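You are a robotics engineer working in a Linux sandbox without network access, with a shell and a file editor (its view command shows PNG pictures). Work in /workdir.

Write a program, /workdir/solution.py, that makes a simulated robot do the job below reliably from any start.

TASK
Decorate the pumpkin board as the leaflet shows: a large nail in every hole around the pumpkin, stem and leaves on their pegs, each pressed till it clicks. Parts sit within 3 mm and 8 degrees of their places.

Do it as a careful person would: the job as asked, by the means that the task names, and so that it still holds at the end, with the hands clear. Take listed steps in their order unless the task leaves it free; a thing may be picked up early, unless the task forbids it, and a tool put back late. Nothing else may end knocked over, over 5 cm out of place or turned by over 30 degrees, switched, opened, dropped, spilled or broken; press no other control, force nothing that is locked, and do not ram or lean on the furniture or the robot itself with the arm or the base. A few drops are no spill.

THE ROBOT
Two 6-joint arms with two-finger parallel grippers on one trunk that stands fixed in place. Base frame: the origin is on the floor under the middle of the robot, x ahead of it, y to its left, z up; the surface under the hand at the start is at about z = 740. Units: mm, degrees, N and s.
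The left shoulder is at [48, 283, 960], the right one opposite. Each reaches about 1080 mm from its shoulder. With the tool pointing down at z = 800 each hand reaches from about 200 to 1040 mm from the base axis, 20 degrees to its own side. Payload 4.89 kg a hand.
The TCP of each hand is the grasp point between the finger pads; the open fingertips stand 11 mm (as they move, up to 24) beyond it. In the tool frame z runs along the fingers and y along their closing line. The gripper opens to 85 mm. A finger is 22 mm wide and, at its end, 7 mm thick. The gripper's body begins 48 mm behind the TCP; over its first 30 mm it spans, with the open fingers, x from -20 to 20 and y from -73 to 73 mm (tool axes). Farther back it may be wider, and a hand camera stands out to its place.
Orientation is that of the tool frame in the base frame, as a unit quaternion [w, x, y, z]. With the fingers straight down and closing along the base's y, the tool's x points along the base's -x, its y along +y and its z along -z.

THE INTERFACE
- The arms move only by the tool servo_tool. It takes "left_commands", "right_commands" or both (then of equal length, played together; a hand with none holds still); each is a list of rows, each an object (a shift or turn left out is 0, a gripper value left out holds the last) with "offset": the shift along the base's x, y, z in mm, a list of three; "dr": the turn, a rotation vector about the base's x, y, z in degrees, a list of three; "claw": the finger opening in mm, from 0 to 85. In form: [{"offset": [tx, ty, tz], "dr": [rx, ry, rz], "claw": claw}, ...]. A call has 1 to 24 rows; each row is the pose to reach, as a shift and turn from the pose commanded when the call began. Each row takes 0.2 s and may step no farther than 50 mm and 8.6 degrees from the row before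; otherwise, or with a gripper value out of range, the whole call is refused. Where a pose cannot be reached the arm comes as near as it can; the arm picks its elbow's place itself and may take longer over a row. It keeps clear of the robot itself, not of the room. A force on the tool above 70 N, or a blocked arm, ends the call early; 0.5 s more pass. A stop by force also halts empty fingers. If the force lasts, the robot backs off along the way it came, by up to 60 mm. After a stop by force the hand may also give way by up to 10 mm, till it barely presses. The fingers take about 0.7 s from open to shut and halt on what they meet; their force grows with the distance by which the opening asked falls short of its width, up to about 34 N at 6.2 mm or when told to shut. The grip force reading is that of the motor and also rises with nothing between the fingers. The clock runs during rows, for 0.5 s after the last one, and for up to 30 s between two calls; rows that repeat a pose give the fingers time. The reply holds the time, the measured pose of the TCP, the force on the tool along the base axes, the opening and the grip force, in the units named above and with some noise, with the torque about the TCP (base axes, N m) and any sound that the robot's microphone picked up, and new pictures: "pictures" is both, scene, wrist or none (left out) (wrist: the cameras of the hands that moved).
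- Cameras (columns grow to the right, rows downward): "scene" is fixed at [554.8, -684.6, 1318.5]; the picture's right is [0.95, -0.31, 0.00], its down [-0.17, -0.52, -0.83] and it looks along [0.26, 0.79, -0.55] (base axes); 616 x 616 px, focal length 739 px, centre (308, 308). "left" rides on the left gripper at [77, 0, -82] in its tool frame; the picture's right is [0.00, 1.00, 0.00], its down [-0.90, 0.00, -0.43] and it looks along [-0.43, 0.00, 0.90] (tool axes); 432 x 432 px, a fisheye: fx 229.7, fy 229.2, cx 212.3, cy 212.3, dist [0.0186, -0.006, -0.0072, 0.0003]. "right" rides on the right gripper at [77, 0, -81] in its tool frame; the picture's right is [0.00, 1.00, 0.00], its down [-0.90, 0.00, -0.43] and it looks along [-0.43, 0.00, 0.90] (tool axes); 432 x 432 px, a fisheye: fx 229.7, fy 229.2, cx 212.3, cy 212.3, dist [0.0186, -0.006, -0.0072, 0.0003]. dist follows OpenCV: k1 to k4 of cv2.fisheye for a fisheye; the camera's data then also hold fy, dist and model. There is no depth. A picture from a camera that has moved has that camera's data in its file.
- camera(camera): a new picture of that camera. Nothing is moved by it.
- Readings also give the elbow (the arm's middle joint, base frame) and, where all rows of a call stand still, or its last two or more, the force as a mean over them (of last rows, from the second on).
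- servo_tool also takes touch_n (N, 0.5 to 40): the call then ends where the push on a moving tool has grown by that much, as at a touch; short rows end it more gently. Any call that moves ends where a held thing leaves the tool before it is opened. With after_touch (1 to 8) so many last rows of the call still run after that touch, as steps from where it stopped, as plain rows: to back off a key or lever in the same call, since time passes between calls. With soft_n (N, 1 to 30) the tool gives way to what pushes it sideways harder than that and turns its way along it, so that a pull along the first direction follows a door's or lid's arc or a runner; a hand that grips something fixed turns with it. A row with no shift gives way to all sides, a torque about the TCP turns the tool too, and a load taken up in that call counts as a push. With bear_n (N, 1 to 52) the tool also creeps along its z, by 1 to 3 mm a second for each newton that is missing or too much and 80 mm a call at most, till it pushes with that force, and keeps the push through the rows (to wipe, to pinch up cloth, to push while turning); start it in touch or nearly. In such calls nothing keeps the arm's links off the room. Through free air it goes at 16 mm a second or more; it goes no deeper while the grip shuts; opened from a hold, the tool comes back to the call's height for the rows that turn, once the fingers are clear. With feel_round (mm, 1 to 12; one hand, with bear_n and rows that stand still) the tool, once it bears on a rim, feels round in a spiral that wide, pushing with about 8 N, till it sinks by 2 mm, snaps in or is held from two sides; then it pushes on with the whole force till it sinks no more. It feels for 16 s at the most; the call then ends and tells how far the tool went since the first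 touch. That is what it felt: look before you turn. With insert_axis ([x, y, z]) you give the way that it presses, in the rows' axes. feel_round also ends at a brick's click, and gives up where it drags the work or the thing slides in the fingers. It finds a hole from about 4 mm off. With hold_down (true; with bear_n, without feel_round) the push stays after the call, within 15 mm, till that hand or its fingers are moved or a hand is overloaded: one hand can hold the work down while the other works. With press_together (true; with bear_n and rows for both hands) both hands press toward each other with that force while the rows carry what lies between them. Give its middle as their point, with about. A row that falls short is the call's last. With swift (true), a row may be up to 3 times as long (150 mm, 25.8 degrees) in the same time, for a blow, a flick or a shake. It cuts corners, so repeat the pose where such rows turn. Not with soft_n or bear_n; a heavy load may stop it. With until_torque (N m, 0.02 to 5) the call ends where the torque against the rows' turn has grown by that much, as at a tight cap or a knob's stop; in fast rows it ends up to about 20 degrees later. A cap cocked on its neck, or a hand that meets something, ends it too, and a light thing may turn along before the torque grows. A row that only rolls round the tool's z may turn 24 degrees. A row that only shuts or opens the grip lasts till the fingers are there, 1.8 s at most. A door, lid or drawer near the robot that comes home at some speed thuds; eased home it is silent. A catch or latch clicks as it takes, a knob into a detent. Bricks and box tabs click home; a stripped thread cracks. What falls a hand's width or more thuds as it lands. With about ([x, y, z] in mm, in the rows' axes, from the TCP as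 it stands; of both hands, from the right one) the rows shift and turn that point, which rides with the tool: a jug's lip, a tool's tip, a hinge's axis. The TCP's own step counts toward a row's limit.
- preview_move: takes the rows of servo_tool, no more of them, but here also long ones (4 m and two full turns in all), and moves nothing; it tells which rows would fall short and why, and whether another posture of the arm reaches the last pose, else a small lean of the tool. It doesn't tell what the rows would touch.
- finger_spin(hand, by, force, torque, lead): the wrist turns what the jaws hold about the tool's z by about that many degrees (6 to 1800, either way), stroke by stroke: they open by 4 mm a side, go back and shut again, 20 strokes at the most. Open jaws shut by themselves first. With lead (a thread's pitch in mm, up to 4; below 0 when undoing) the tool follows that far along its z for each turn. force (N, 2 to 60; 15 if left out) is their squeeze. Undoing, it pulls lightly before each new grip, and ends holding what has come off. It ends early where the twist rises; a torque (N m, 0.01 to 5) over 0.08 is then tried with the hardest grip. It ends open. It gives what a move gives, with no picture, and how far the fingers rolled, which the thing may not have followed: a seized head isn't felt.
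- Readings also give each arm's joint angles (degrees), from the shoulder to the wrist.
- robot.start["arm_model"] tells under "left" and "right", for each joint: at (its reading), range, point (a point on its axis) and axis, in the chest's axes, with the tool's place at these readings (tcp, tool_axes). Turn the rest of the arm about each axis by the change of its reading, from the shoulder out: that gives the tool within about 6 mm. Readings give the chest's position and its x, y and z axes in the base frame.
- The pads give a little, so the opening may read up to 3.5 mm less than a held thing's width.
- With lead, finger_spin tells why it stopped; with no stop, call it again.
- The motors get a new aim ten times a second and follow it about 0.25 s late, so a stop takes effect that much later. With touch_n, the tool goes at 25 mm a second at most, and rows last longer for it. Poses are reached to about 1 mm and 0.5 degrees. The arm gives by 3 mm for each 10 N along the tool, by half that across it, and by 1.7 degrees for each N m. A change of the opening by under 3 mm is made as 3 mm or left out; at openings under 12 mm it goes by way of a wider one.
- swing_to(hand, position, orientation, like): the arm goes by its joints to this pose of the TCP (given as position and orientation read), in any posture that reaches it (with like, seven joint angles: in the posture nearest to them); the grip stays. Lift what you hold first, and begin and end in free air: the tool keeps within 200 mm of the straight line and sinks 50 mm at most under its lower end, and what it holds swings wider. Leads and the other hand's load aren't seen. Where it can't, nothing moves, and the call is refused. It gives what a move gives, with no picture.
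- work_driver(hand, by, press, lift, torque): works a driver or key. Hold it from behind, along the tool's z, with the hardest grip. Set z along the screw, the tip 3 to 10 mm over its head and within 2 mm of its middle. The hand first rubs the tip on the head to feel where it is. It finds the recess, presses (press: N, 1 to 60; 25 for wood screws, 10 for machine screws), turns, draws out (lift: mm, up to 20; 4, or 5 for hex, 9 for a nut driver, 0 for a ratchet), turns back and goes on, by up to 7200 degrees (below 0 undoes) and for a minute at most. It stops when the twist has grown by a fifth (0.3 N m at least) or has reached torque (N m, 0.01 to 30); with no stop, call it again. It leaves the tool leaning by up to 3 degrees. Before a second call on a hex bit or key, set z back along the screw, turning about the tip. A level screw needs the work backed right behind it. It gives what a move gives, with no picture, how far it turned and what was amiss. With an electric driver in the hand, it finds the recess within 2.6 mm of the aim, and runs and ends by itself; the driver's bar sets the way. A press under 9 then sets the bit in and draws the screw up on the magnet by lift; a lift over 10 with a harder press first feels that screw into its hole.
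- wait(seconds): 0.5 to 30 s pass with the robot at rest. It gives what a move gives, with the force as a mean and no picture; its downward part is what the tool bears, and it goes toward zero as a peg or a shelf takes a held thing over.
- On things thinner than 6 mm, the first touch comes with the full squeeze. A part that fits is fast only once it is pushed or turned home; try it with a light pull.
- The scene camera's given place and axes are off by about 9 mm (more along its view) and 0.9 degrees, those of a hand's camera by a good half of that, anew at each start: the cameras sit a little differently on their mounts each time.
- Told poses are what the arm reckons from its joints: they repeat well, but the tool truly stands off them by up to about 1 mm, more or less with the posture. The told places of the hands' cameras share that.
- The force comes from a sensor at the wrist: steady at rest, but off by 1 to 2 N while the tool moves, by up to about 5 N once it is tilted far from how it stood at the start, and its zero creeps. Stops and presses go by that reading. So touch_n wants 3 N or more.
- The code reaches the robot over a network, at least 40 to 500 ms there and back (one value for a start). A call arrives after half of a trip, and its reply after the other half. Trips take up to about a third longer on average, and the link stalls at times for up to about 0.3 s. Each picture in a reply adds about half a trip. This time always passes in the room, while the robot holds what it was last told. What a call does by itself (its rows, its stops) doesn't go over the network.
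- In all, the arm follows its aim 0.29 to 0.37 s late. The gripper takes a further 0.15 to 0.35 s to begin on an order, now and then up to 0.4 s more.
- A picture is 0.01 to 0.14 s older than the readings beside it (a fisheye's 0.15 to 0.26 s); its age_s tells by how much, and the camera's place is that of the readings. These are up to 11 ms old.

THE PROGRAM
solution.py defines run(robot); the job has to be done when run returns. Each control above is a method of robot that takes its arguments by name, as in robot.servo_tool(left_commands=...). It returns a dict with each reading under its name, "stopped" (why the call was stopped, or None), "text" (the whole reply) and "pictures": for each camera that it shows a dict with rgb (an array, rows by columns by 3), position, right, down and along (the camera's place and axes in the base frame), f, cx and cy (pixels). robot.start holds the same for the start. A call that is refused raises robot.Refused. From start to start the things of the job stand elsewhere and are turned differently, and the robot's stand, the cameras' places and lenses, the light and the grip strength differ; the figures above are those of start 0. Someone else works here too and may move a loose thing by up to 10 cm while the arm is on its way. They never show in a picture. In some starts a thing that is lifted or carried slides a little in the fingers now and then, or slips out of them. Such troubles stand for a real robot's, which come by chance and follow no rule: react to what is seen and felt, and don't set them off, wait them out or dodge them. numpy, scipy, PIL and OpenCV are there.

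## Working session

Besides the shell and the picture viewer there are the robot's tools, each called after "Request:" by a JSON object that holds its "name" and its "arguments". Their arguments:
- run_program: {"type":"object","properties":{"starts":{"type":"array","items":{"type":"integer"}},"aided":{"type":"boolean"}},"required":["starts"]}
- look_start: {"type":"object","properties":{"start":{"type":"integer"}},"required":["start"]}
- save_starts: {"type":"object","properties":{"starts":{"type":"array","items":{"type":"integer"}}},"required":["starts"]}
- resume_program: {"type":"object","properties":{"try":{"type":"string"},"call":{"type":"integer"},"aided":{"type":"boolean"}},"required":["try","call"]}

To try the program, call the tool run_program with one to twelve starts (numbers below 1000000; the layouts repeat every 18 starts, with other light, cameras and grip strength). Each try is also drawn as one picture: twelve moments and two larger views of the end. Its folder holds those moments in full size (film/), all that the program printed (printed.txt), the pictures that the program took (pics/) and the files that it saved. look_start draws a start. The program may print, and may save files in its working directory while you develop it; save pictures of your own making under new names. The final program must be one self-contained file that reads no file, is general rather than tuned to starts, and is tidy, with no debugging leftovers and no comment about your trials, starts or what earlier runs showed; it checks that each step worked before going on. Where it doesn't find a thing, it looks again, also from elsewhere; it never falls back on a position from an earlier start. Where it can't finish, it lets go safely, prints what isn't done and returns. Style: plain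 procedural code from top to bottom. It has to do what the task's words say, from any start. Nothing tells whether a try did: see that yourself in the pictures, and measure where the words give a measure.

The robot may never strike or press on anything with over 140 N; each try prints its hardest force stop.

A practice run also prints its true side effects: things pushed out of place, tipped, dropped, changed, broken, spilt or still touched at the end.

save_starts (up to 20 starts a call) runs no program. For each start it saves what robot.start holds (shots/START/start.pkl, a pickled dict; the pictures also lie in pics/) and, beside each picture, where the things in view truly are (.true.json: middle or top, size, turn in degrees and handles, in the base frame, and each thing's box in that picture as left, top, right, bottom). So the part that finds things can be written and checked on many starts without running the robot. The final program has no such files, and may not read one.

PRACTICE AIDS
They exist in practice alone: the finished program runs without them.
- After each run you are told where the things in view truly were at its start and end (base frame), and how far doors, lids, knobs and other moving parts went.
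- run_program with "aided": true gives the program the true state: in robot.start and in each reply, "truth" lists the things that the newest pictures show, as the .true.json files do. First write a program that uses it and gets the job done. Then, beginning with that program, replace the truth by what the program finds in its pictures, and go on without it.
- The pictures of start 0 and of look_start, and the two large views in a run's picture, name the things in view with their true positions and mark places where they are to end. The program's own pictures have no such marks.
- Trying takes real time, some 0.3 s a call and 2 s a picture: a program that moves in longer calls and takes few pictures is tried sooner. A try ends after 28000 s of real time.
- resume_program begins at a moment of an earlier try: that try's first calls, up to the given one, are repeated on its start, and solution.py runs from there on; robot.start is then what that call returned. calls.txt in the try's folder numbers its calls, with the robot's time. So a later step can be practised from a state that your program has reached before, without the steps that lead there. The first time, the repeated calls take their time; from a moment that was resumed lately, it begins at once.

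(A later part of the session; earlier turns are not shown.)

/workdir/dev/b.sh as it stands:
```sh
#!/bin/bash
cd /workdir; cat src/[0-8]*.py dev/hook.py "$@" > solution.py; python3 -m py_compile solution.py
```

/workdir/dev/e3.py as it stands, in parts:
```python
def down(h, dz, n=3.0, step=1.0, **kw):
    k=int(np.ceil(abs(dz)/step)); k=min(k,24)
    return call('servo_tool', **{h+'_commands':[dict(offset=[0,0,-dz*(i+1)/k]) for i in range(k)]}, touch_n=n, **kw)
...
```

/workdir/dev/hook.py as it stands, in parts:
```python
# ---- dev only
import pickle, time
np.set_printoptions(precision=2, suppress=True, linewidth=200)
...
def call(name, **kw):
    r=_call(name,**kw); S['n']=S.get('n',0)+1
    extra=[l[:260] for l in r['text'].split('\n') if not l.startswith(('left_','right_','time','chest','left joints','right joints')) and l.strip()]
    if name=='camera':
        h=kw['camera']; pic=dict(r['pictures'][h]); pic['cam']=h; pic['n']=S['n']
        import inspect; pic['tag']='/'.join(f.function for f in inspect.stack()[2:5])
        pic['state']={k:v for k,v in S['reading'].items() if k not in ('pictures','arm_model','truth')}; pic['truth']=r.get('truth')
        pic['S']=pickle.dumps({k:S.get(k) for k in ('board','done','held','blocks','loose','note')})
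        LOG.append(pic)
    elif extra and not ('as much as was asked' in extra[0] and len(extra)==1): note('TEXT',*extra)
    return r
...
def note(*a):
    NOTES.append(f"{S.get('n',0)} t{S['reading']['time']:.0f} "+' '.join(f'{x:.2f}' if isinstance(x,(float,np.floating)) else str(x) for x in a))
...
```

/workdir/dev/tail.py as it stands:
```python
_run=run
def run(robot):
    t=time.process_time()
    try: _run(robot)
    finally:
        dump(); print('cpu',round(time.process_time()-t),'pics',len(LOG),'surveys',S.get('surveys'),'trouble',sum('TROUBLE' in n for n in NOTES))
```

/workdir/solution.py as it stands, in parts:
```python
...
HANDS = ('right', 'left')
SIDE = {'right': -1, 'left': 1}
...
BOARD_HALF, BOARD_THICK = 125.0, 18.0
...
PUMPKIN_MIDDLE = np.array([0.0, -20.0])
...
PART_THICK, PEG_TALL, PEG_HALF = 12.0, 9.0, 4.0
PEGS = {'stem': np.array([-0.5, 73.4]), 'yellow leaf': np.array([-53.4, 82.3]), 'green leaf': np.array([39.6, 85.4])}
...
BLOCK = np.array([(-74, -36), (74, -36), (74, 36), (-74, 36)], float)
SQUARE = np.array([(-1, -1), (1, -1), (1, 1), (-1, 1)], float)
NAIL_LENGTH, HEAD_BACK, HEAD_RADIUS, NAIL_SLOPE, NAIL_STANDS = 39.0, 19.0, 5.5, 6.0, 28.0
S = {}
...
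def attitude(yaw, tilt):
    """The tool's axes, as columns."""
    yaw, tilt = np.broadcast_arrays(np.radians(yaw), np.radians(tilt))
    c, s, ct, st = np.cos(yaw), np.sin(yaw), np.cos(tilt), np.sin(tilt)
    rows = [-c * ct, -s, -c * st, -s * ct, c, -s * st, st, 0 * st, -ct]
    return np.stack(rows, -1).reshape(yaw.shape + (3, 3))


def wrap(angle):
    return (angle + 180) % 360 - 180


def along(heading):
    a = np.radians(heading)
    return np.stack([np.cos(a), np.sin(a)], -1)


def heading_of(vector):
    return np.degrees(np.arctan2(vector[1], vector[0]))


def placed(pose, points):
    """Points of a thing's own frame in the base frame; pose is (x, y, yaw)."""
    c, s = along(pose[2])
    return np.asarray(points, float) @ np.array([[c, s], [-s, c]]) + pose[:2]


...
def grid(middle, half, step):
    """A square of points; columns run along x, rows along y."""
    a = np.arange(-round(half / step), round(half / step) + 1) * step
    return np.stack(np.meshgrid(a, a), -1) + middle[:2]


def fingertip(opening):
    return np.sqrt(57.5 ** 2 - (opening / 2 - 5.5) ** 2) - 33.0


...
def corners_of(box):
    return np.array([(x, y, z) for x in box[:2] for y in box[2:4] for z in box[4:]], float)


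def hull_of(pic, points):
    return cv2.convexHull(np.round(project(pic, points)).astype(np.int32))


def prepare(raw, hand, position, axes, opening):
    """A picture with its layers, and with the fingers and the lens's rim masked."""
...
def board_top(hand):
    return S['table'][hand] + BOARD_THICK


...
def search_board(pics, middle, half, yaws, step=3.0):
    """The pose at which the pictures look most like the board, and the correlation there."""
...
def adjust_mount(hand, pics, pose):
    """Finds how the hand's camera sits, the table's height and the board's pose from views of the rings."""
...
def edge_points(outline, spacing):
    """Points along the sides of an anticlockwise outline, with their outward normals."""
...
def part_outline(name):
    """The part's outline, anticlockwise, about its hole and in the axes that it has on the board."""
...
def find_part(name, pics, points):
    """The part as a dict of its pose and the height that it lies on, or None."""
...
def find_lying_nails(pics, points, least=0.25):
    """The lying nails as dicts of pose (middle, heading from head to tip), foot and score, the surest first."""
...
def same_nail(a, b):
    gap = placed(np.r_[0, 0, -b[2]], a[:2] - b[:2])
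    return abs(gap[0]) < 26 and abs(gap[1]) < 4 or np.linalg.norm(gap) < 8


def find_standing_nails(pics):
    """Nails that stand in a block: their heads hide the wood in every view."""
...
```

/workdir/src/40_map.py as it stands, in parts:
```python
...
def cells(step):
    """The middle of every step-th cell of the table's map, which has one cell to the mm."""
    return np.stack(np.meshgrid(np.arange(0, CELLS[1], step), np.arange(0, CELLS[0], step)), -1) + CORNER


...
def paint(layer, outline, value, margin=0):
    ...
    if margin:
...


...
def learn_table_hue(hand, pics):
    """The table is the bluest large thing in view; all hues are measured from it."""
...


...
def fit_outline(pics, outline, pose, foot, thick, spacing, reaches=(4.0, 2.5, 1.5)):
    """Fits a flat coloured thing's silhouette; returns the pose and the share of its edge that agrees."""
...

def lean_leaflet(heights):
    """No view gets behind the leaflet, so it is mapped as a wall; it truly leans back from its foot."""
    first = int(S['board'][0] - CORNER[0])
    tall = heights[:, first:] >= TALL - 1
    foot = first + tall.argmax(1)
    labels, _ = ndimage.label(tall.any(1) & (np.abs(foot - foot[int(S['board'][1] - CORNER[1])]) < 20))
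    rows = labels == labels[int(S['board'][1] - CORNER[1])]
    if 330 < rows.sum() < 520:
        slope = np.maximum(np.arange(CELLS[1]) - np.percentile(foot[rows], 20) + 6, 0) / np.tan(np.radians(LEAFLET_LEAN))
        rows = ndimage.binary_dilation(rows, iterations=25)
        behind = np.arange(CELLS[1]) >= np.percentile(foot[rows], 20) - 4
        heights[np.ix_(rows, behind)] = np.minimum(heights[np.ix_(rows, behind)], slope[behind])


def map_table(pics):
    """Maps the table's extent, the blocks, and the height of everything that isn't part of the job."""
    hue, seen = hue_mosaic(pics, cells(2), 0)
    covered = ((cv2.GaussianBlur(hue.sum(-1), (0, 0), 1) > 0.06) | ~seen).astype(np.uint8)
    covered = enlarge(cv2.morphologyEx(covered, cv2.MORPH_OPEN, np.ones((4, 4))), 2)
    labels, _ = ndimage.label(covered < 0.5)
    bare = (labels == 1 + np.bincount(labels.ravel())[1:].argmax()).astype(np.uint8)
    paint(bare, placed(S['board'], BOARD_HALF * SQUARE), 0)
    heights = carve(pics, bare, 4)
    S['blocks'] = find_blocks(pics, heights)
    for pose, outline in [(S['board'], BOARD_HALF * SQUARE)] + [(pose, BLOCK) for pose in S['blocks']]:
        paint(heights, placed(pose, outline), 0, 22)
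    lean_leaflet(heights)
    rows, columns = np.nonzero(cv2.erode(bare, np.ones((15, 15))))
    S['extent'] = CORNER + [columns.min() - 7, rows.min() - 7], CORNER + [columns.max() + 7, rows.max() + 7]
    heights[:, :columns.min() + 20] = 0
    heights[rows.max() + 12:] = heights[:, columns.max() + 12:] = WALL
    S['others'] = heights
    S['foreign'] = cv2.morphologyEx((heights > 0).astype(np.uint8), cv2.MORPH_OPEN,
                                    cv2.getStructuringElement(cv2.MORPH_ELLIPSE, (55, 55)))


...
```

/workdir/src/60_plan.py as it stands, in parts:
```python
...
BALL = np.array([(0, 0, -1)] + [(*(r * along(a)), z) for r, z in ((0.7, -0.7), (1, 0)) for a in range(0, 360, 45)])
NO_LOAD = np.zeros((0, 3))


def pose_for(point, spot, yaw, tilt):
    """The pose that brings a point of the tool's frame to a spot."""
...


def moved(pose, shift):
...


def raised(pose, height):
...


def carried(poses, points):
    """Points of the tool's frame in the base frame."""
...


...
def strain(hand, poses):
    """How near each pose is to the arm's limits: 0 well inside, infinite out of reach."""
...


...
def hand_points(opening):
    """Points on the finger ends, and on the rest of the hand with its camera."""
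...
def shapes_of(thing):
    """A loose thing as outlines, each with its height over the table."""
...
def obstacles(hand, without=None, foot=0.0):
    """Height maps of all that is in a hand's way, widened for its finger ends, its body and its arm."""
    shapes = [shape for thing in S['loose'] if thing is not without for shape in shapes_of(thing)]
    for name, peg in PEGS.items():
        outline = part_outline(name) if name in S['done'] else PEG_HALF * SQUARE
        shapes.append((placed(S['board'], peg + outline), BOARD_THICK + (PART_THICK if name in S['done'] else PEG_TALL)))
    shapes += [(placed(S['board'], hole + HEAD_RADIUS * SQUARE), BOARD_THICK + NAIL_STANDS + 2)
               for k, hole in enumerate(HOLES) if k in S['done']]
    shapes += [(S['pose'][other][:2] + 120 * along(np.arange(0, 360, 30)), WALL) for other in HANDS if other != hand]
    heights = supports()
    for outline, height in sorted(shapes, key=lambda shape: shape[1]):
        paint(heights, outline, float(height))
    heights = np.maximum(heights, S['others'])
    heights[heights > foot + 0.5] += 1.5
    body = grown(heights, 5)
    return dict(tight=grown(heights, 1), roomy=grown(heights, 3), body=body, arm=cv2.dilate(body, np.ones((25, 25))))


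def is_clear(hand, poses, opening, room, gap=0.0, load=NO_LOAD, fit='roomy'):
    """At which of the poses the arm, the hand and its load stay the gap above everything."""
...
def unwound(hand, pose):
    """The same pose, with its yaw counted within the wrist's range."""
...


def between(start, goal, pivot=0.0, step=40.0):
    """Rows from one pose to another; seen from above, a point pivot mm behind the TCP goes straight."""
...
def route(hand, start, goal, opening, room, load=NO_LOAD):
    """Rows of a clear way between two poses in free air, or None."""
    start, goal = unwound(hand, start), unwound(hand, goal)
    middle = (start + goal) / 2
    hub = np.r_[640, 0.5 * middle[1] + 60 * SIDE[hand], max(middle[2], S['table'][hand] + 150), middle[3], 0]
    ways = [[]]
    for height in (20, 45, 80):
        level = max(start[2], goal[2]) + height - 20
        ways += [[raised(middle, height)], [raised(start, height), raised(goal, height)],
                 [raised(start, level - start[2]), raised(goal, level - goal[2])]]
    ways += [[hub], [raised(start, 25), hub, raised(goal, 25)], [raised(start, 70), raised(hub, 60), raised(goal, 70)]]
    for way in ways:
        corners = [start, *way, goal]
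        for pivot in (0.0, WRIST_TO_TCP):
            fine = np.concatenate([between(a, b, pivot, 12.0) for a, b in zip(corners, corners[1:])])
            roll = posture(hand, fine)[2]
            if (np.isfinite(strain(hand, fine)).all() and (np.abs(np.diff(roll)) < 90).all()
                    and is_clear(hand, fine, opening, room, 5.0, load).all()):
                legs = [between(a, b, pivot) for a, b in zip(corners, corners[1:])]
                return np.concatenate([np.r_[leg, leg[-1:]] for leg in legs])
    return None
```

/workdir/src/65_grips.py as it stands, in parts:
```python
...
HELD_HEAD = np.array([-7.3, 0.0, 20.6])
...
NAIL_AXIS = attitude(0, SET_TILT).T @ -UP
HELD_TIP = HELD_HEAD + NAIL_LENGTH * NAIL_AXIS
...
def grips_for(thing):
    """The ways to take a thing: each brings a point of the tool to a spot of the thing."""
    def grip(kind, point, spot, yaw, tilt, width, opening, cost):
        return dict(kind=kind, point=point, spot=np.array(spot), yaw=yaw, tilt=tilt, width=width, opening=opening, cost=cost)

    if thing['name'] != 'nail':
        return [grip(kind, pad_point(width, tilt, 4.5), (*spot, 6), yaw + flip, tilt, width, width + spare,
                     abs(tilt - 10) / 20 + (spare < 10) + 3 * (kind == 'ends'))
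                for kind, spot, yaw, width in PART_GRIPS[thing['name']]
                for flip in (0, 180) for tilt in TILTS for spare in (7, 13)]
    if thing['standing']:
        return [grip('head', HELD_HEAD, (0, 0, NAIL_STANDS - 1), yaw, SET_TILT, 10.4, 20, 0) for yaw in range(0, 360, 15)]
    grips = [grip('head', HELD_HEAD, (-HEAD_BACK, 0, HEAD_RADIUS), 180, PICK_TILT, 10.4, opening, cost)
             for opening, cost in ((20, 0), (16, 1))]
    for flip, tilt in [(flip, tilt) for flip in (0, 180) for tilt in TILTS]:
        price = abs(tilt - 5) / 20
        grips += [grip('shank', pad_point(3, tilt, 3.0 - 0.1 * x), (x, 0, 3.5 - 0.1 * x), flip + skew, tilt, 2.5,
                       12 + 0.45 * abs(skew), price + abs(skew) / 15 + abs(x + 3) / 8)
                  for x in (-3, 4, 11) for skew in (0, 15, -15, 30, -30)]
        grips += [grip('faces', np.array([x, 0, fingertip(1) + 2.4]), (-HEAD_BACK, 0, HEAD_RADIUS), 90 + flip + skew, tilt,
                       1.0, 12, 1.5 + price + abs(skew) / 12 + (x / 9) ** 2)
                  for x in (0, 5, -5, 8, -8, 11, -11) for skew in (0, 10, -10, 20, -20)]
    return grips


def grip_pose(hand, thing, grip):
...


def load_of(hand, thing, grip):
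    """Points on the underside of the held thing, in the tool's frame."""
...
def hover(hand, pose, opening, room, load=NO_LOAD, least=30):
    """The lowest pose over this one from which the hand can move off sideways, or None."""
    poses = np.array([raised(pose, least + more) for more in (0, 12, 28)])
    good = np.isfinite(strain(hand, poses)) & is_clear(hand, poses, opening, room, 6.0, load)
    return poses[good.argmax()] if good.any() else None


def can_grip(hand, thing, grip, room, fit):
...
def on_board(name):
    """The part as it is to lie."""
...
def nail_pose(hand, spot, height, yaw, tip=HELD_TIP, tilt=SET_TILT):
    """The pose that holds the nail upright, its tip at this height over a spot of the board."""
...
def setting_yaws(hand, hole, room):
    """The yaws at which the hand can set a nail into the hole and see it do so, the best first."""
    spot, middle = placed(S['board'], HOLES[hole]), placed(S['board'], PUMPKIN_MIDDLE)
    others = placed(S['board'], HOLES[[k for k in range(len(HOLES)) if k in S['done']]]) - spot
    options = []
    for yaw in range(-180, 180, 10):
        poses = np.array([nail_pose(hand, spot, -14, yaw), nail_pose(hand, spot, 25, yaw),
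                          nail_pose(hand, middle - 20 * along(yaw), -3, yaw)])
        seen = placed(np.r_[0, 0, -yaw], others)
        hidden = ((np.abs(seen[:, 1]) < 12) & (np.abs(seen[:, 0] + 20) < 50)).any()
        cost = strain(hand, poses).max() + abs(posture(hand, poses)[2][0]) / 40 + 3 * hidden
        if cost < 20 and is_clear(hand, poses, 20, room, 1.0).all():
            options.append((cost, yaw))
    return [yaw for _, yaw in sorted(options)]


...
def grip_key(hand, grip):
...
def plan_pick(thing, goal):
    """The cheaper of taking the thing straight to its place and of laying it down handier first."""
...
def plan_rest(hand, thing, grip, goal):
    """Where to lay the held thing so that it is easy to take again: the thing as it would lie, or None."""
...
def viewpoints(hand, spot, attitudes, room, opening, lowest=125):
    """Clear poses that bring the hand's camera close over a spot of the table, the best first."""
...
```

```bash
cd /workdir; python3 - <<'E'
def sub(f,a,b):
    s=open(f).read(); assert s.count(a)==1,(f,a,s.count(a)); open(f,'w').write(s.replace(a,b))
sub('src/60_plan.py',"""        outline = part_outline(name) if name in S['done'] else PEG_HALF * SQUARE
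        shapes.append((placed(S['board'], peg + outline), BOARD_THICK + (PART_THICK if name in S['done'] else PEG_TALL)))
""","""        outline, height = (part_outline(name), PART_THICK) if name in S['set'] else (PEG_HALF * SQUARE, PEG_TALL)
        shapes.append((placed(S['board'], peg + outline), BOARD_THICK + height))
""")
sub('src/60_plan.py',"""BOARD_THICK + NAIL_STANDS + 2)
               for k, hole in enumerate(HOLES) if k in S['done']]""","""BOARD_THICK + NAIL_STANDS + 2)
               for k, hole in enumerate(HOLES) if k in S['set']]""")
sub('src/60_plan.py',"""    ways = [[]]
""","""    ends = np.r_[hand_points(round(opening))[0], load]
    cruise = [raised(pose, max(S['table'][hand] + CRUISE - carried(pose, ends)[:, 2].min(), 0)) for pose in (start, goal)]
    ways = [cruise, []] if np.linalg.norm((goal - start)[:2]) > 130 else [[]]
""")
sub('src/60_plan.py',"NO_LOAD = np.zeros((0, 3))\n","NO_LOAD = np.zeros((0, 3))\nCRUISE = 52.0\n")
sub('src/65_grips.py',"for more in (0, 12, 28)]","for more in (0, 12, 28, 60)]")
sub('src/65_grips.py',"if k in S['done']]]) - spot","if k in S['set']]]) - spot")
sub('src/65_grips.py',"fingertip(1) + 2.4]","fingertip(1) + 1.9]")
E
cat > src/70_arm.py <<'E'


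# ---------------------------------------------------------------- moving the hands

def call(name, **arguments):
    reply = getattr(S['robot'], name)(**arguments)
    if 'left_position' in reply:
        S['reading'] = reply
    S['clicked'] |= 'snap' in reply['text']
    return reply


def measured(hand):
    w, x, y, z = S['reading'][hand + '_orientation']
    return np.array(S['reading'][hand + '_position'], float), Rotation.from_quat([x, y, z, w]).as_matrix()


def opening_of(hand):
    return S['reading'][hand + '_opening']


def look(hand):
    """A picture from the hand's camera, with the nails that stand in the board masked."""
    raw = call('camera', camera=hand)['pictures'][hand]
    pic = prepare(raw, hand, *measured(hand), opening_of(hand))
    for hole in set(S['set']) - set(PEGS):
        foot = np.r_[placed(S['board'], HOLES[hole]), board_top(hand)]
        for box in ((-2.5, 2.5, -2.5, 2.5, 0, NAIL_STANDS), (-6, 6, -6, 6, NAIL_STANDS - 2, NAIL_STANDS + 1)):
            cv2.fillConvexPoly(pic['clear'], hull_of(pic, foot + corners_of(box)), 0)
    return pic


def take_bearings(hand):
    """Goes on from where the hand is found to be."""
    position, axes = S['told'][hand] = measured(hand)
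    yaw = heading_of(axes[:2, 1]) - 90
    tilt = np.degrees(np.arctan2(axes[2, 0], -axes[2, 2]))
    S['pose'][hand] = unwound(hand, np.r_[position, yaw, tilt])


def lose(hand):
    """Notes where to look for the held thing: where it came from, and first where the hand is."""
    S['search'] = [S['held']['thing']['pose'][:2], measured(hand)[0][:2]]
    S['held'] = None


def follow(hand, poses, opening=None, touch=None):
    """Plays the poses, one to a row. Returns whether a touch ended the move; any other stop is trouble."""
    for first in range(0, len(poses), 24):
        position, axes = S['told'][hand]
        rows = [dict(offset=(pose[:3] - position).tolist(),
                     dr=Rotation.from_matrix(attitude(*pose[3:]) @ axes.T).as_rotvec(degrees=True).tolist(),
                     **({} if opening is None else {'claw': float(opening)})) for pose in poses[first:first + 24]]
        reply = call('servo_tool', **{hand + '_commands': rows}, **({} if touch is None else {'touch_n': touch}))
        last = np.array(poses[first:first + 24][-1])
        touched = 'as much as was asked' in reply['text']
        if 'left the tool' in reply['text'] and S['held']:
            lose(hand)
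        if not touched and (reply['stopped'] or 'stopped in row' in reply['text'] or 'out of reach' in reply['text']):
            take_bearings(hand)
            raise RuntimeError(f'the {hand} hand was stopped on its way')
        if touched:
            last[2] = measured(hand)[0][2]
        S['pose'][hand], S['told'][hand] = last, (last[:3], attitude(*last[3:]))
        if touched:
            return True
    return False


def glide(hand, goal, opening=None):
    """Goes straight to a pose in free air, and comes to rest there."""
    if np.degrees(Rotation.from_matrix(measured(hand)[1] @ S['told'][hand][1].T).magnitude()) > 0.9:
        take_bearings(hand)
    rows = between(unwound(hand, S['pose'][hand]), unwound(hand, goal))
    follow(hand, np.r_[rows, rows[-1:]], opening)


def travel(hand, goal, opening, room):
    """Goes to a pose by a clear way; a hand with a load keeps its grip. Returns whether there was a way."""
    load, opening = (S['held']['load'], None) if S['held'] else (NO_LOAD, opening)
    widest = max(opening or 0, opening_of(hand))
    start = S['pose'][hand]
    lifted = start if is_clear(hand, start[None], widest, room, 5.0, load)[0] else hover(hand, start, widest, room, load, 10)
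    rows = None if lifted is None else route(hand, lifted, goal, widest, room, load)
    if rows is None:
        return False
    if lifted is not start:
        rise(hand, lifted[2] - start[2])
    follow(hand, rows, opening)
    return True


def lower(hand, depth, touch=3.5, step=0.6):
    """Lowers the hand by up to this depth; returns whether it met something."""
    return follow(hand, between(S['pose'][hand], raised(S['pose'][hand], -depth), step=step), touch=touch)


def rise(hand, height, step=10.0):
    rows = between(S['pose'][hand], raised(S['pose'][hand], height), step=step)
    follow(hand, np.r_[rows, rows[-1:]])


def set_fingers(hand, opening):
    call('servo_tool', **{hand + '_commands': [{'claw': float(opening)}]})
    return opening_of(hand)


def parked(hand):
    return np.array([420, 370 * SIDE[hand], 1000, 0, 0], float)


def activate(hand):
    """Makes way for one hand by parking the other."""
    other = S['active']
    if other not in (hand, None) and not travel(other, parked(other), 50, obstacles(other)):
        high = within_reach(other, raised(S['pose'][other], max(S['table'][other] + 130 - S['pose'][other][2], 0)))
        for pose in (high, np.r_[640, 150 * SIDE[other], 950, high[3], 0], parked(other)):
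            glide(other, pose)
    S['active'] = hand
E
cat > src/75_survey.py <<'E'


# ---------------------------------------------------------------- looking over the table

HIGH_VIEWS = {'right': ((650, -480, 0), (650, -280, 0), (650, -50, 0), (850, -50, 0), (850, -280, 0), (850, -480, 0),
                        (900, -560, -90), (900, -330, -140)),
              'left': ((650, 350, 0), (650, 130, 0), (850, 130, 0), (850, 350, 0), (900, 300, -140))}
RING_VIEWS = ((10, 0, 190, 0, 0), (20, 0, 105, 0, 0), (-40, 0, 120, 70, -25), (-20, 60, 120, 120, 10),
              (0, -40, 120, -70, -20), (-30, -20, 120, -110, 15))
SURE = 0.48


def within_reach(hand, pose):
    """The pose, drawn back toward the robot as far as the arm needs."""
    poses = np.array([moved(pose, (-back, 0, 0)) for back in range(0, 300, 5)])
    return poses[np.argmax(strain(hand, poses) < 2)]


def look_from(hand, poses):
    """Pictures from those of the poses that can be got to, if need be higher up."""
    activate(hand)
    room, pics = obstacles(hand), []
    for pose in poses:
        for lift in (0, 40, 90):
            goal = within_reach(hand, raised(np.array(pose, float), lift))
            if is_clear(hand, goal[None], 85, room, 10.0)[0] and travel(hand, goal, 85, room):
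                pics.append(look(hand))
                break
    return pics


def look_over(hand, spots, lowest, attitudes=None, opening=85):
    """Pictures from close over the spots, with the hand in one of the attitudes or turned as it suits."""
    activate(hand)
    room, pics = obstacles(hand), []
    for spot in spots:
        handy = [(S['pose'][hand][3] + yaw, tilt, abs(yaw) / 10 + abs(tilt) / 3)
                 for yaw in range(-160, 161, 40) for tilt in (0, 25, -25)]
        poses = islice(viewpoints(hand, spot, attitudes or handy, room, opening, lowest), 5)
        if any(travel(hand, pose, opening, room) for pose in poses):
            pics.append(look(hand))
    return pics


def look_from_high():
    pics = []
    for hand in HANDS:
        activate(None)
        for x, y, yaw in HIGH_VIEWS[hand]:
            glide(hand, within_reach(hand, np.array([x, y, S['table'][hand] + 270, yaw, 0.0])), 85)
            pics.append(look(hand))
        glide(hand, parked(hand))
        learn_table_hue(hand, [pic for pic in pics if pic['hand'] == hand])
    return pics


def calibrate(hand):
    """Views the board's rings from all sides, to learn how the hand's camera truly sits."""
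    pics = []
    for spread in (1.0, 0.5):
        pics += look_from(hand, [(S['board'][0] + dx, S['board'][1] + SIDE[hand] * dy, S['table'][hand] + height,
                                  SIDE[hand] * yaw * spread, tilt) for dx, dy, height, yaw, tilt in RING_VIEWS])
        pose = adjust_mount(hand, pics, S['board'])
        if pose is not None:
            S['board'] = pose
            S['calibrated'].append(hand)
            return pics
    raise RuntimeError(f'the {hand} camera did not make out the holes')


def follow_board(pic, fit=track_board):
    """Takes the board's pose from a close picture; returns whether the picture showed it."""
    pose = fit(pic, S['board'], [k for k in range(len(HOLES)) if k not in S['set']])
    if pose is not None:
        S['board'] = pose
    return pose is not None


def find_board(hand):
    """Looks at the board from above and finds its pose anew."""
    for dx, dy, height in ((-20, 0, 170), (-40, 40, 240), (-30, -40, 200), (0, 0, 140)):
        middle = placed(S['board'], PUMPKIN_MIDDLE)
        for pic in look_from(hand, [(middle[0] + dx, middle[1] + dy, S['table'][hand] + height, 0, 10)]):
            if follow_board(pic):
                return
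            rough, score = search_board([pic], middle, 130, np.arange(0, 360, 6.0))
            if score > 0.6:
                S['board'] = rough
    raise RuntimeError('the board is not to be seen')


def add_things(pics, part_points, nail_points):
    """Adds what the pictures show to the known loose things; returns whether any of it is new and sure."""
    news = False
    for name in set(PEGS) - set(S['set']):
        part = find_part(name, pics, part_points)
        if part:
            news |= not any(thing['name'] == name for thing in S['loose'])
            paint(S['others'], placed(part['pose'], part_outline(name)), 0, 14)
            S['loose'] = [thing for thing in S['loose'] if thing['name'] != name] + [dict(part, failed=[])]
    for nail in find_lying_nails(pics, nail_points):
        known = [thing for thing in S['loose'] if thing['name'] == 'nail' and same_nail(nail['pose'], thing['pose'])]
        if not known:
            news |= nail['score'] > SURE
            S['loose'].append(dict(nail, failed=[]))
        elif nail['score'] > known[0]['score']:
            known[0].update(nail)
    return news


def search_around(hand, spot):
    """Looks about a spot for what was moved or dropped; returns whether anything new was found."""
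    pics = look_over(hand, [spot] + [spot + 75 * along(bearing) for bearing in (45, 135, 225, 315)], 160)
    return bool(pics) and add_things(pics, grid(spot, 190, 2.0), grid(spot, 160, 1.0))


def survey():
    """Maps the table and finds the board and every loose thing; each survey looks from other places."""
    again = len(S['calibrated']) == len(HANDS)
    S['surveys'] += 1
    shift = again * 60 * along(S['surveys'] * 125)
    pics = look_from_high()
    S['board'], score = search_board(pics, np.array([760, 50]), 330, np.arange(0, 360, 6.0), 4.0)
    if score < 0.6:
        raise RuntimeError('the board is not to be seen')
    S['loose'] = []
    map_table(pics)
    for hand in HANDS:
        if hand in S['calibrated']:
            find_board(hand)
        else:
            pics += calibrate(hand)
        lanes = S['extent'][1][1] + shift[1] - np.array((900, 765, 630) if hand == 'right' else (210, 350, 490))
        z = S['table'][hand] + 145
        poses = [(x + shift[0], y, z, 0, 0) for x, ys in ((600, lanes), (760, lanes[::-1]), (900, lanes)) for y in ys]
        pics += look_from(hand, poses + [(900, y - 50, z + 15, -140, 0) for y in lanes[::-1]])
        for pose, outline in again * slabs():
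            points, normals = edge_points(outline, 80)
            spots = placed(pose, points + 25 * normals)
            pics += look_over(hand, spots[SIDE[hand] * (spots[:, 1] - S['board'][1]) >= 0], 125)
    map_table(pics)
    add_things(pics, cells(2), cells(1)[360:1400, 100:900])
    S['loose'] += [dict(nail, failed=[]) for nail in find_standing_nails(pics)]
    note('SURVEY', [(t['name'][:2], t['pose'].round().tolist(), round(float(t['score']), 2)) for t in S['loose']])
E
cat > src/80_act.py <<'E'


# ---------------------------------------------------------------- taking and laying down

LOOK_OPENING = 50


def forget(thing):
    S['loose'] = [other for other in S['loose'] if other is not thing]


def look_closely(hand, thing, grip):
    """Looks at the thing with the hand turned as it is to grip; returns whether it is still there."""
    room, pose = obstacles(hand), grip_pose(hand, thing, grip)
    opening = max(LOOK_OPENING, grip['opening'] + 8)
    middle = np.mean(shapes_of(thing)[0][0], 0)
    pics = look_over(hand, [middle], 125, [(*pose[3:], 0)], opening) or look_over(hand, [middle], 125)
    for width in (opening, grip['opening']):
        over = hover(hand, pose, width, room)
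        if over is not None and travel(hand, over, width, room):
            pics.append(look(hand))
            break
    if not pics:
        raise RuntimeError(f"there is no way to the {thing['name']}")
    if thing['name'] != 'nail':
        found = [find_part(thing['name'], pics, grid(middle, 80, 2.0))]
    else:
        found = find_standing_nails(pics) if thing['standing'] else find_lying_nails(pics, grid(middle, 50, 1.0), 0.3)
        others = [other for other in S['loose'] if other is not thing and other['name'] == 'nail' and other['score'] > SURE]
        found = [nail for nail in found if np.linalg.norm(nail['pose'][:2] - middle) < 35
                 and not any(same_nail(nail['pose'], other['pose']) for other in others)]
    note('look', thing['name'], thing['pose'], thing['score'], '->', [(f['pose'].round(1).tolist(), round(float(f['score']), 2), round(float(f.get('doubt', f.get('agreement', 0))), 2)) for f in found if f])
    if not any(found):
        return False
    thing.update(found[0])
    return True


def take(hand, thing, grip):
    """Grips the thing and lifts it; returns whether the fingers hold it as planned."""
    room, pose = obstacles(hand, thing, thing['foot']), grip_pose(hand, thing, grip)
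    if not can_grip(hand, thing, grip, room, 'tight'):
        note('cannot grip')
        return False
    load = load_of(hand, thing, grip)
    over = hover(hand, pose, grip['opening'], room, load)
    if not travel(hand, over, grip['opening'], room):
        note('no way to grip')
        return False
    pose = unwound(hand, pose)
    ends = carried(pose, hand_points(round(grip['opening']))[0])
    if grip['kind'] == 'faces':
        floor, reach = 0.8, 2.3
    elif thing.get('standing'):
        floor, reach = 0.0, 0.0
    else:
        floor = ends[:, 2].min() - S['table'][hand] - thing['foot']
        reach = floor + 2.5
    touched = lower(hand, over[2] - pose[2] - 4, 6.0, 4.0) or lower(hand, 4 + reach)
    height = S['pose'][hand][2] - pose[2] + floor
    note('take', hand, grip['kind'], grip['tilt'], grip['yaw'], grip['point'], 'touched', touched, height, measured(hand)[0] - pose[:3])
    if height < 2.5:
        rise(hand, max(floor, 0.4) if touched else reach)
        width = set_fingers(hand, 0)
        note('width', width, S['reading'][hand + '_gripper_force'])
        if abs(width - grip['width']) < 2.6 and (width > 1 or grip['kind'] == 'faces'):
            forget(thing)
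            low = S['pose'][hand][2] - S['table'][hand] - thing['foot']
            S['held'] = dict(thing=thing, grip=grip, load=load, width=width, low=low, tries=0)
            rise(hand, over[2] - pose[2], 5.0)
            return True
        set_fingers(hand, grip['opening'])
    rise(hand, over[2] - S['pose'][hand][2])
    return False


def check_grip(hand):
    held, width = S['held'], opening_of(hand)
    if abs(width - held['width']) > 1.5:
        held['width'] = width
        if width < 1:
            lose(hand)
        raise RuntimeError(f"the {held['thing']['name']} has slipped")


def carry(hand, goal):
    if not travel(hand, goal, None, obstacles(hand)):
        raise RuntimeError(f"there is no way to carry the {S['held']['thing']['name']}")
    check_grip(hand)


def let_go(hand, lift=30):
    set_fingers(hand, max(S['held']['grip']['opening'], opening_of(hand) + 6))
    S['held'] = None
    rise(hand, lift, 6.0)


def put_down_here(hand):
    """Lowers the held thing onto whatever is under it."""
    lower(hand, S['pose'][hand][2] - S['table'][hand], 4.0, 2.5)
    S['search'] = [S['pose'][hand][:2]]
    let_go(hand)


def lay_down(hand, goal):
    """Lays the held thing on a free spot, turned so that it is easy to take."""
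    held = S['held']
    thing, grip = held['thing'], held['grip']
    held['tries'] += 1
    if grip['kind'] == 'head':
        thing = dict(thing, standing=False)
        grip = grips_for(thing)[0]
    lying = plan_rest(hand, thing, grip, goal) if held['tries'] < 3 else None
    if lying is None:
        put_down_here(hand)
        return
    pose = grip_pose(hand, lying, grip)
    carry(hand, raised(pose, 35))
    lower(hand, 28, 5.0, 3.0) or lower(hand, 7.5)
    note('laid', lying['pose'], S['pose'][hand][2] - pose[2], opening_of(hand))
    let_go(hand)
    S['loose'].append(dict(lying, score=1.0, origin=thing['pose'][:2]))


# ---------------------------------------------------------------- setting things into the board

PROBES = ((0, 0), (1.8, 0), (-1.8, 0), (0.9, 1.6), (-0.9, -1.6), (0.9, -1.6), (-0.9, 1.6), (3.6, 0), (-3.6, 0))


def over_pumpkin(hand, hole):
    """Brings the held nail over the pumpkin's middle, turned as the hole needs it, and finds the board from there."""
    for _ in range(3):
        yaws = setting_yaws(hand, hole, obstacles(hand))
        if not yaws:
            break
        middle = placed(S['board'], PUMPKIN_MIDDLE) - 20 * along(yaws[0])
        carry(hand, nail_pose(hand, middle, 14, yaws[0]))
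        before = S['board']
        if not follow_board(look(hand)):
            find_board(hand)
        elif np.abs(S['board'] - before).max() < 5:
            return middle, S['pose'][hand][3]
    raise RuntimeError('there is no way to the hole')


def set_nail(hand, hole):
    """Feels the held nail into the hole and pushes it down."""
    middle, yaw = over_pumpkin(hand, hole)
    note('board', S['board'])
    if not (lower(hand, 8, 5.0, 2.0) or lower(hand, 11)):
        raise RuntimeError('the nail does not reach the board')
    drop = S['pose'][hand][2] - nail_pose(hand, middle, 0, yaw)[2]
    S['note'] = dict(hole=hole, drop=drop)
    tip = HELD_TIP + drop * NAIL_AXIS
    S['held']['load'] = np.linspace(HELD_HEAD, tip, 10)
    rise(hand, 9)
    spot = placed(S['board'], HOLES[hole])
    carry(hand, nail_pose(hand, spot, 8, yaw, tip))
    seen = follow_board(look(hand), fit_board)
    note('nail', hole, 'yaw', yaw, 'drop', drop, seen, placed(np.r_[0, 0, -yaw], placed(S['board'], HOLES[hole]) - spot))
    spot = placed(S['board'], HOLES[hole])
    for offset in PROBES:
        flat = nail_pose(hand, placed(np.r_[spot, yaw], offset), 0, yaw, tip)
        glide(hand, raised(flat, 2.5))
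        lower(hand, 7, 3.0, 0.5)
        depth = flat[2] - S['pose'][hand][2]
        note('probe', offset, depth, placed(np.r_[0, 0, -yaw], (measured(hand)[0] - flat[:3])[:2]))
        if depth > 1.0:
            check_grip(hand)
            S['set'].append(hole)
            S['clicked'] = False
            lower(hand, 21 - depth, 17.0, 0.8)
            note('pushed', flat[2] - measured(hand)[0][2], placed(np.r_[0, 0, -yaw], (measured(hand)[0] - flat[:3])[:2]), S['clicked'], S['reading'][hand + '_wrist_force'])
            return
        rise(hand, 2.5)
    rise(hand, 10)


def held_part(hand, pic, guess):
    """The held part's pose as the picture shows it."""
    name = S['held']['thing']['name']
    foot = measured(hand)[0][2] - S['table'][hand] - S['held']['low']
    pose, agreement = fit_outline([pic], part_outline(name), guess, foot, PART_THICK, 2)
    note('held', pose - guess, agreement)
    if agreement < 0.4:
        raise RuntimeError(f'the {name} has shifted in the fingers')
    return pose


def set_part(hand, name):
    """Works the held part onto its peg and pushes it down."""
    grip = S['held']['grip']
    attitudes = [(*grip_pose(hand, on_board(name), grip)[3:], 0)]
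    pics = look_over(hand, [placed(S['board'], PUMPKIN_MIDDLE)], 165, attitudes, S['held']['width'])
    if not (pics and follow_board(pics[0])):
        find_board(hand)
    home = grip_pose(hand, on_board(name), grip)
    home[2] = board_top(hand) + S['held']['low']
    carry(hand, raised(home, 30))
    home, part = unwound(hand, home), on_board(name)['pose']
    for height in (14, 11.5):
        pic = look(hand)
        seen = follow_board(pic, fit_board)
        error = (measured(hand)[0] - home[:3])[:2]
        part = held_part(hand, pic, part + np.r_[error, 0])
        goal = on_board(name)['pose']
        spin = wrap(goal[2] - part[2])
        note('part', name, goal - part, seen, S['board'])
        home = np.r_[placed(np.r_[goal[:2], spin], home[:2] + error - part[:2]), home[2], home[3] + spin, home[4]]
        part = goal
        glide(hand, raised(home, height))
    lower(hand, 6, 3.0, 0.4)
    note('touch', S['pose'][hand][2] - home[2], measured(hand)[0] - home[:3])
    for radius in (0.8, 1.4, 2.0, 2.6, None):
        height = S['pose'][hand][2] - home[2]
        if height < PEG_TALL - 1.6:
            check_grip(hand)
            S['set'].append(name)
            S['clicked'] = False
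            lower(hand, height + 7, 17.0, 0.7)
            note('pushed', measured(hand)[0] - home[:3], S['clicked'], S['reading'][hand + '_wrist_force'])
            return
        if radius:
            top = raised(home, height - 1.3)
            spiral = [moved(top, np.r_[(radius - 0.6 + a / 1200) * along(a), 0]) for a in np.linspace(0, 720, 20)]
            follow(hand, [top, *spiral, top, top])
            lower(hand, 3, 3.0, 0.4)
            note('wiggled', radius, S['pose'][hand][2] - home[2], measured(hand)[0] - home[:3])
    rise(hand, 20)


def place_of(goal):
    """Where the thing for this goal stands, and how high its top is over the board."""
    return (placed(S['board'], PEGS[goal]), PART_THICK) if goal in PEGS else (placed(S['board'], HOLES[goal]), NAIL_STANDS)


def is_on_peg(hand, name):
    spot = place_of(name)[0]
    pics = look_over(hand, [spot], 150)
    part = find_part(name, pics, grid(spot, 80, 2.0)) if pics else None
    note('on peg', part and part['pose'] - on_board(name)['pose'])
    return bool(part) and np.linalg.norm(part['pose'][:2] - spot) < 5 and abs(wrap(part['pose'][2] - S['board'][2])) < 12


def press_home(hand, goal):
    """Presses on the set thing with the shut fingers till it clicks; returns how high it then stands, or None."""
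    spot, top = place_of(goal)
    room = obstacles(hand)
    poses = np.array([pose_for(np.array([0, 0, fingertip(0)]), np.r_[spot, board_top(hand) + top], yaw, tilt)
                      for yaw in range(-180, 180, 15) for tilt in (0, -8, 8, -16, 16, -25, 25)])
    costs = strain(hand, raised(poses, 25)) + np.abs(poses[:, 4]) / 4 + np.abs(wrap(poses[:, 3] - S['pose'][hand][3])) / 90
    for pose in poses[np.argsort(costs)[:20]]:
        if is_clear(hand, raised(pose, 6)[None], 0, room)[0] and travel(hand, raised(pose, 25), 0, room):
            touched = lower(hand, 13, 6.0, 3.0) or lower(hand, 15)
            rest = S['reading'][hand + '_wrist_force'][2]
            note('press touch', touched, measured(hand)[0] - pose[:3], rest)
            for _ in range(12):
                if touched and not S['clicked'] and S['reading'][hand + '_wrist_force'][2] - rest < 47:
                    rise(hand, -2.5, 0.8)
                    note('press', measured(hand)[0] - pose[:3], S['reading'][hand + '_wrist_force'], S['clicked'])
            height = measured(hand)[0][2] - pose[2]
            rise(hand, pose[2] + 25 - S['pose'][hand][2], 5.0)
            return height if touched else None
    raise RuntimeError('there is no way to press')


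def finish(hand, goal):
    """Lets go of the set thing and sees to it that it has clicked."""
    if S['held']:
        let_go(hand, 25)
    height = 0.0
    if not S['clicked']:
        find_board(hand)
        height = press_home(hand, goal) if goal not in PEGS or is_on_peg(hand, goal) else None
    if height is None:
        S['set'].remove(goal)
        S['search'] = [place_of(goal)[0]]
    elif S['clicked'] or height < 0.6:
        S['done'].append(goal)
E
cat > src/90_run.py <<'E'


# ---------------------------------------------------------------- the job

GOALS = [*PEGS, *range(len(HOLES))]


def promise(thing):
    """How well worth a try the thing is; a nail seldom lies on the board or a block."""
    aloft = thing['name'] == 'nail' and thing['foot'] > 0 and not thing['standing']
    return thing['score'] - 0.2 * len(thing['failed']) - 0.15 * aloft


def choose(goal):
    """The thing to take next and how, or None. Nails beside the board go first, while it is still bare."""
    def rank(thing):
        return np.linalg.norm(thing['pose'][:2] - S['board'][:2]) / 5000 - min(promise(thing), 0.55) - (promise(thing) > 0.9)

    things = [thing for thing in S['loose'] if thing['name'] == (goal if goal in PEGS else 'nail') and promise(thing) > 0.1]
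    for thing in sorted(things, key=rank):
        plan = plan_pick(thing, goal)
        if plan:
            return thing, *plan[1:]
        note('no plan', thing['pose'], thing['score'])
    return None


def fetch(goal, thing, hand, grip, direct):
    """Takes the thing, and sets it into its place if the grip allows that."""
    note('GOAL', goal, hand, grip['kind'], grip['tilt'], direct)
    activate(hand)
    thing['failed'].append(grip_key(hand, grip))
    if not look_closely(hand, thing, grip):
        forget(thing)
        if thing['score'] > SURE:
            S['search'] = [spot for spot in (thing.get('origin'), thing['pose'][:2]) if spot is not None]
    elif thing['score'] < SURE and len(thing['failed']) == 1:
        thing['failed'] = ['faint']
    elif take(hand, thing, grip) and direct:
        (set_part if goal in PEGS else set_nail)(hand, goal)


def advance(goal):
    """Does the next thing that the goal needs; returns False where nothing is left to try."""
    hand = S['active']
    if goal in S['set']:
        finish(hand, goal)
    elif S['held']:
        lay_down(hand, goal)
    elif S['search']:
        note('search', S['search'][-1])
        if search_around(hand, S['search'].pop()):
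            S['search'] = []
    elif choice := choose(goal):
        fetch(goal, *choice)
    elif S['surveys'] < 5:
        survey()
    else:
        return False
    return True


def withdraw():
    if S['held']:
        put_down_here(S['active'])
    activate(None)


def run(robot):
    S.update(robot=robot, reading=robot.start, clicked=False, told={}, pose={}, active=None, held=None, loose=[], search=[],
             set=[], done=[], calibrated=[], surveys=0, mount={hand: np.zeros(6) for hand in HANDS},
             table={hand: 740.0 for hand in HANDS}, **{'table hue': {}})
    troubles = (RuntimeError, ValueError, IndexError, robot.Refused)
    for hand in HANDS:
        take_bearings(hand)
    for hand in HANDS:
        glide(hand, parked(hand))
    for goal in GOALS:
        for _ in range(50):
            try:
                if goal in S['done'] or not advance(goal):
                    break
            except troubles as trouble:
                note('TROUBLE', repr(trouble), traceback.format_exc().split('File')[-1].replace('\n', ' ')[-150:] if not isinstance(trouble, RuntimeError) else '')
    for _ in range(3):
        try:
            withdraw()
        except troubles as trouble:
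            print(trouble)
    missing = [goal if goal in PEGS else f'nail {goal + 1}' for goal in GOALS if goal not in S['done']]
    print('Not done: ' + ', '.join(missing) if missing else 'Done: every part and nail has clicked home.')
E
python3 - <<'E'
def sub(f,a,b):
    s=open(f).read(); assert s.count(a)==1,(f,a,s.count(a)); open(f,'w').write(s.replace(a,b))
f='/workdir/src/40_map.py'
sub(f,"""    for pose, outline in [(S['board'], BOARD_HALF * SQUARE)] + [(pose, BLOCK) for pose in S['blocks']]:
        paint(heights""","""    for pose, outline in slabs():
        paint(heights""")
sub(f,"""    for pose, outline in [(S['board'], BOARD_HALF * SQUARE)] + [(pose, BLOCK) for pose in S['blocks']]:
        paint(layer""","""    for pose, outline in slabs():
        paint(layer""")
sub(f,"def lean_leaflet",'''def slabs():
    """The board and the blocks, each as its pose and outline."""
    return [(S['board'], BOARD_HALF * SQUARE)] + [(pose, BLOCK) for pose in S['blocks']]


def lean_leaflet''')
sub('/workdir/dev/hook.py',"import pickle, time","import pickle, time, traceback")
sub('/workdir/dev/hook.py',"('board','done',","('board','set','done',")
sub('/workdir/dev/hook.py',"pic=dict(r['pictures'][h]);","pic=dict(r['pictures'][h]); pic['rgb']=np.asarray(pic['rgb'],np.uint8);")
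E
dev/b.sh src/90_run.py dev/tail.py; python3 -m pyflakes solution.py 2>/dev/null | head; df -h /workdir | tail -1; du -sh runs
```

```text
/dev/vda        252G  2.7G   79G   4% /
1.1G	runs
```

```bash
cd /workdir; python3 - <<'E'
f='src/80_act.py'; s=open(f).read()
s=s.replace("            S['clicked'] = False\n","")
open(f,'w').write(s)
f='src/90_run.py'; s=open(f).read()
s=s.replace("    activate(hand)\n    thing['failed']","    activate(hand)\n    S['clicked'] = False\n    thing['failed']")
open(f,'w').write(s)
E
dev/b.sh src/90_run.py dev/tail.py
```

```text
(no output)
```

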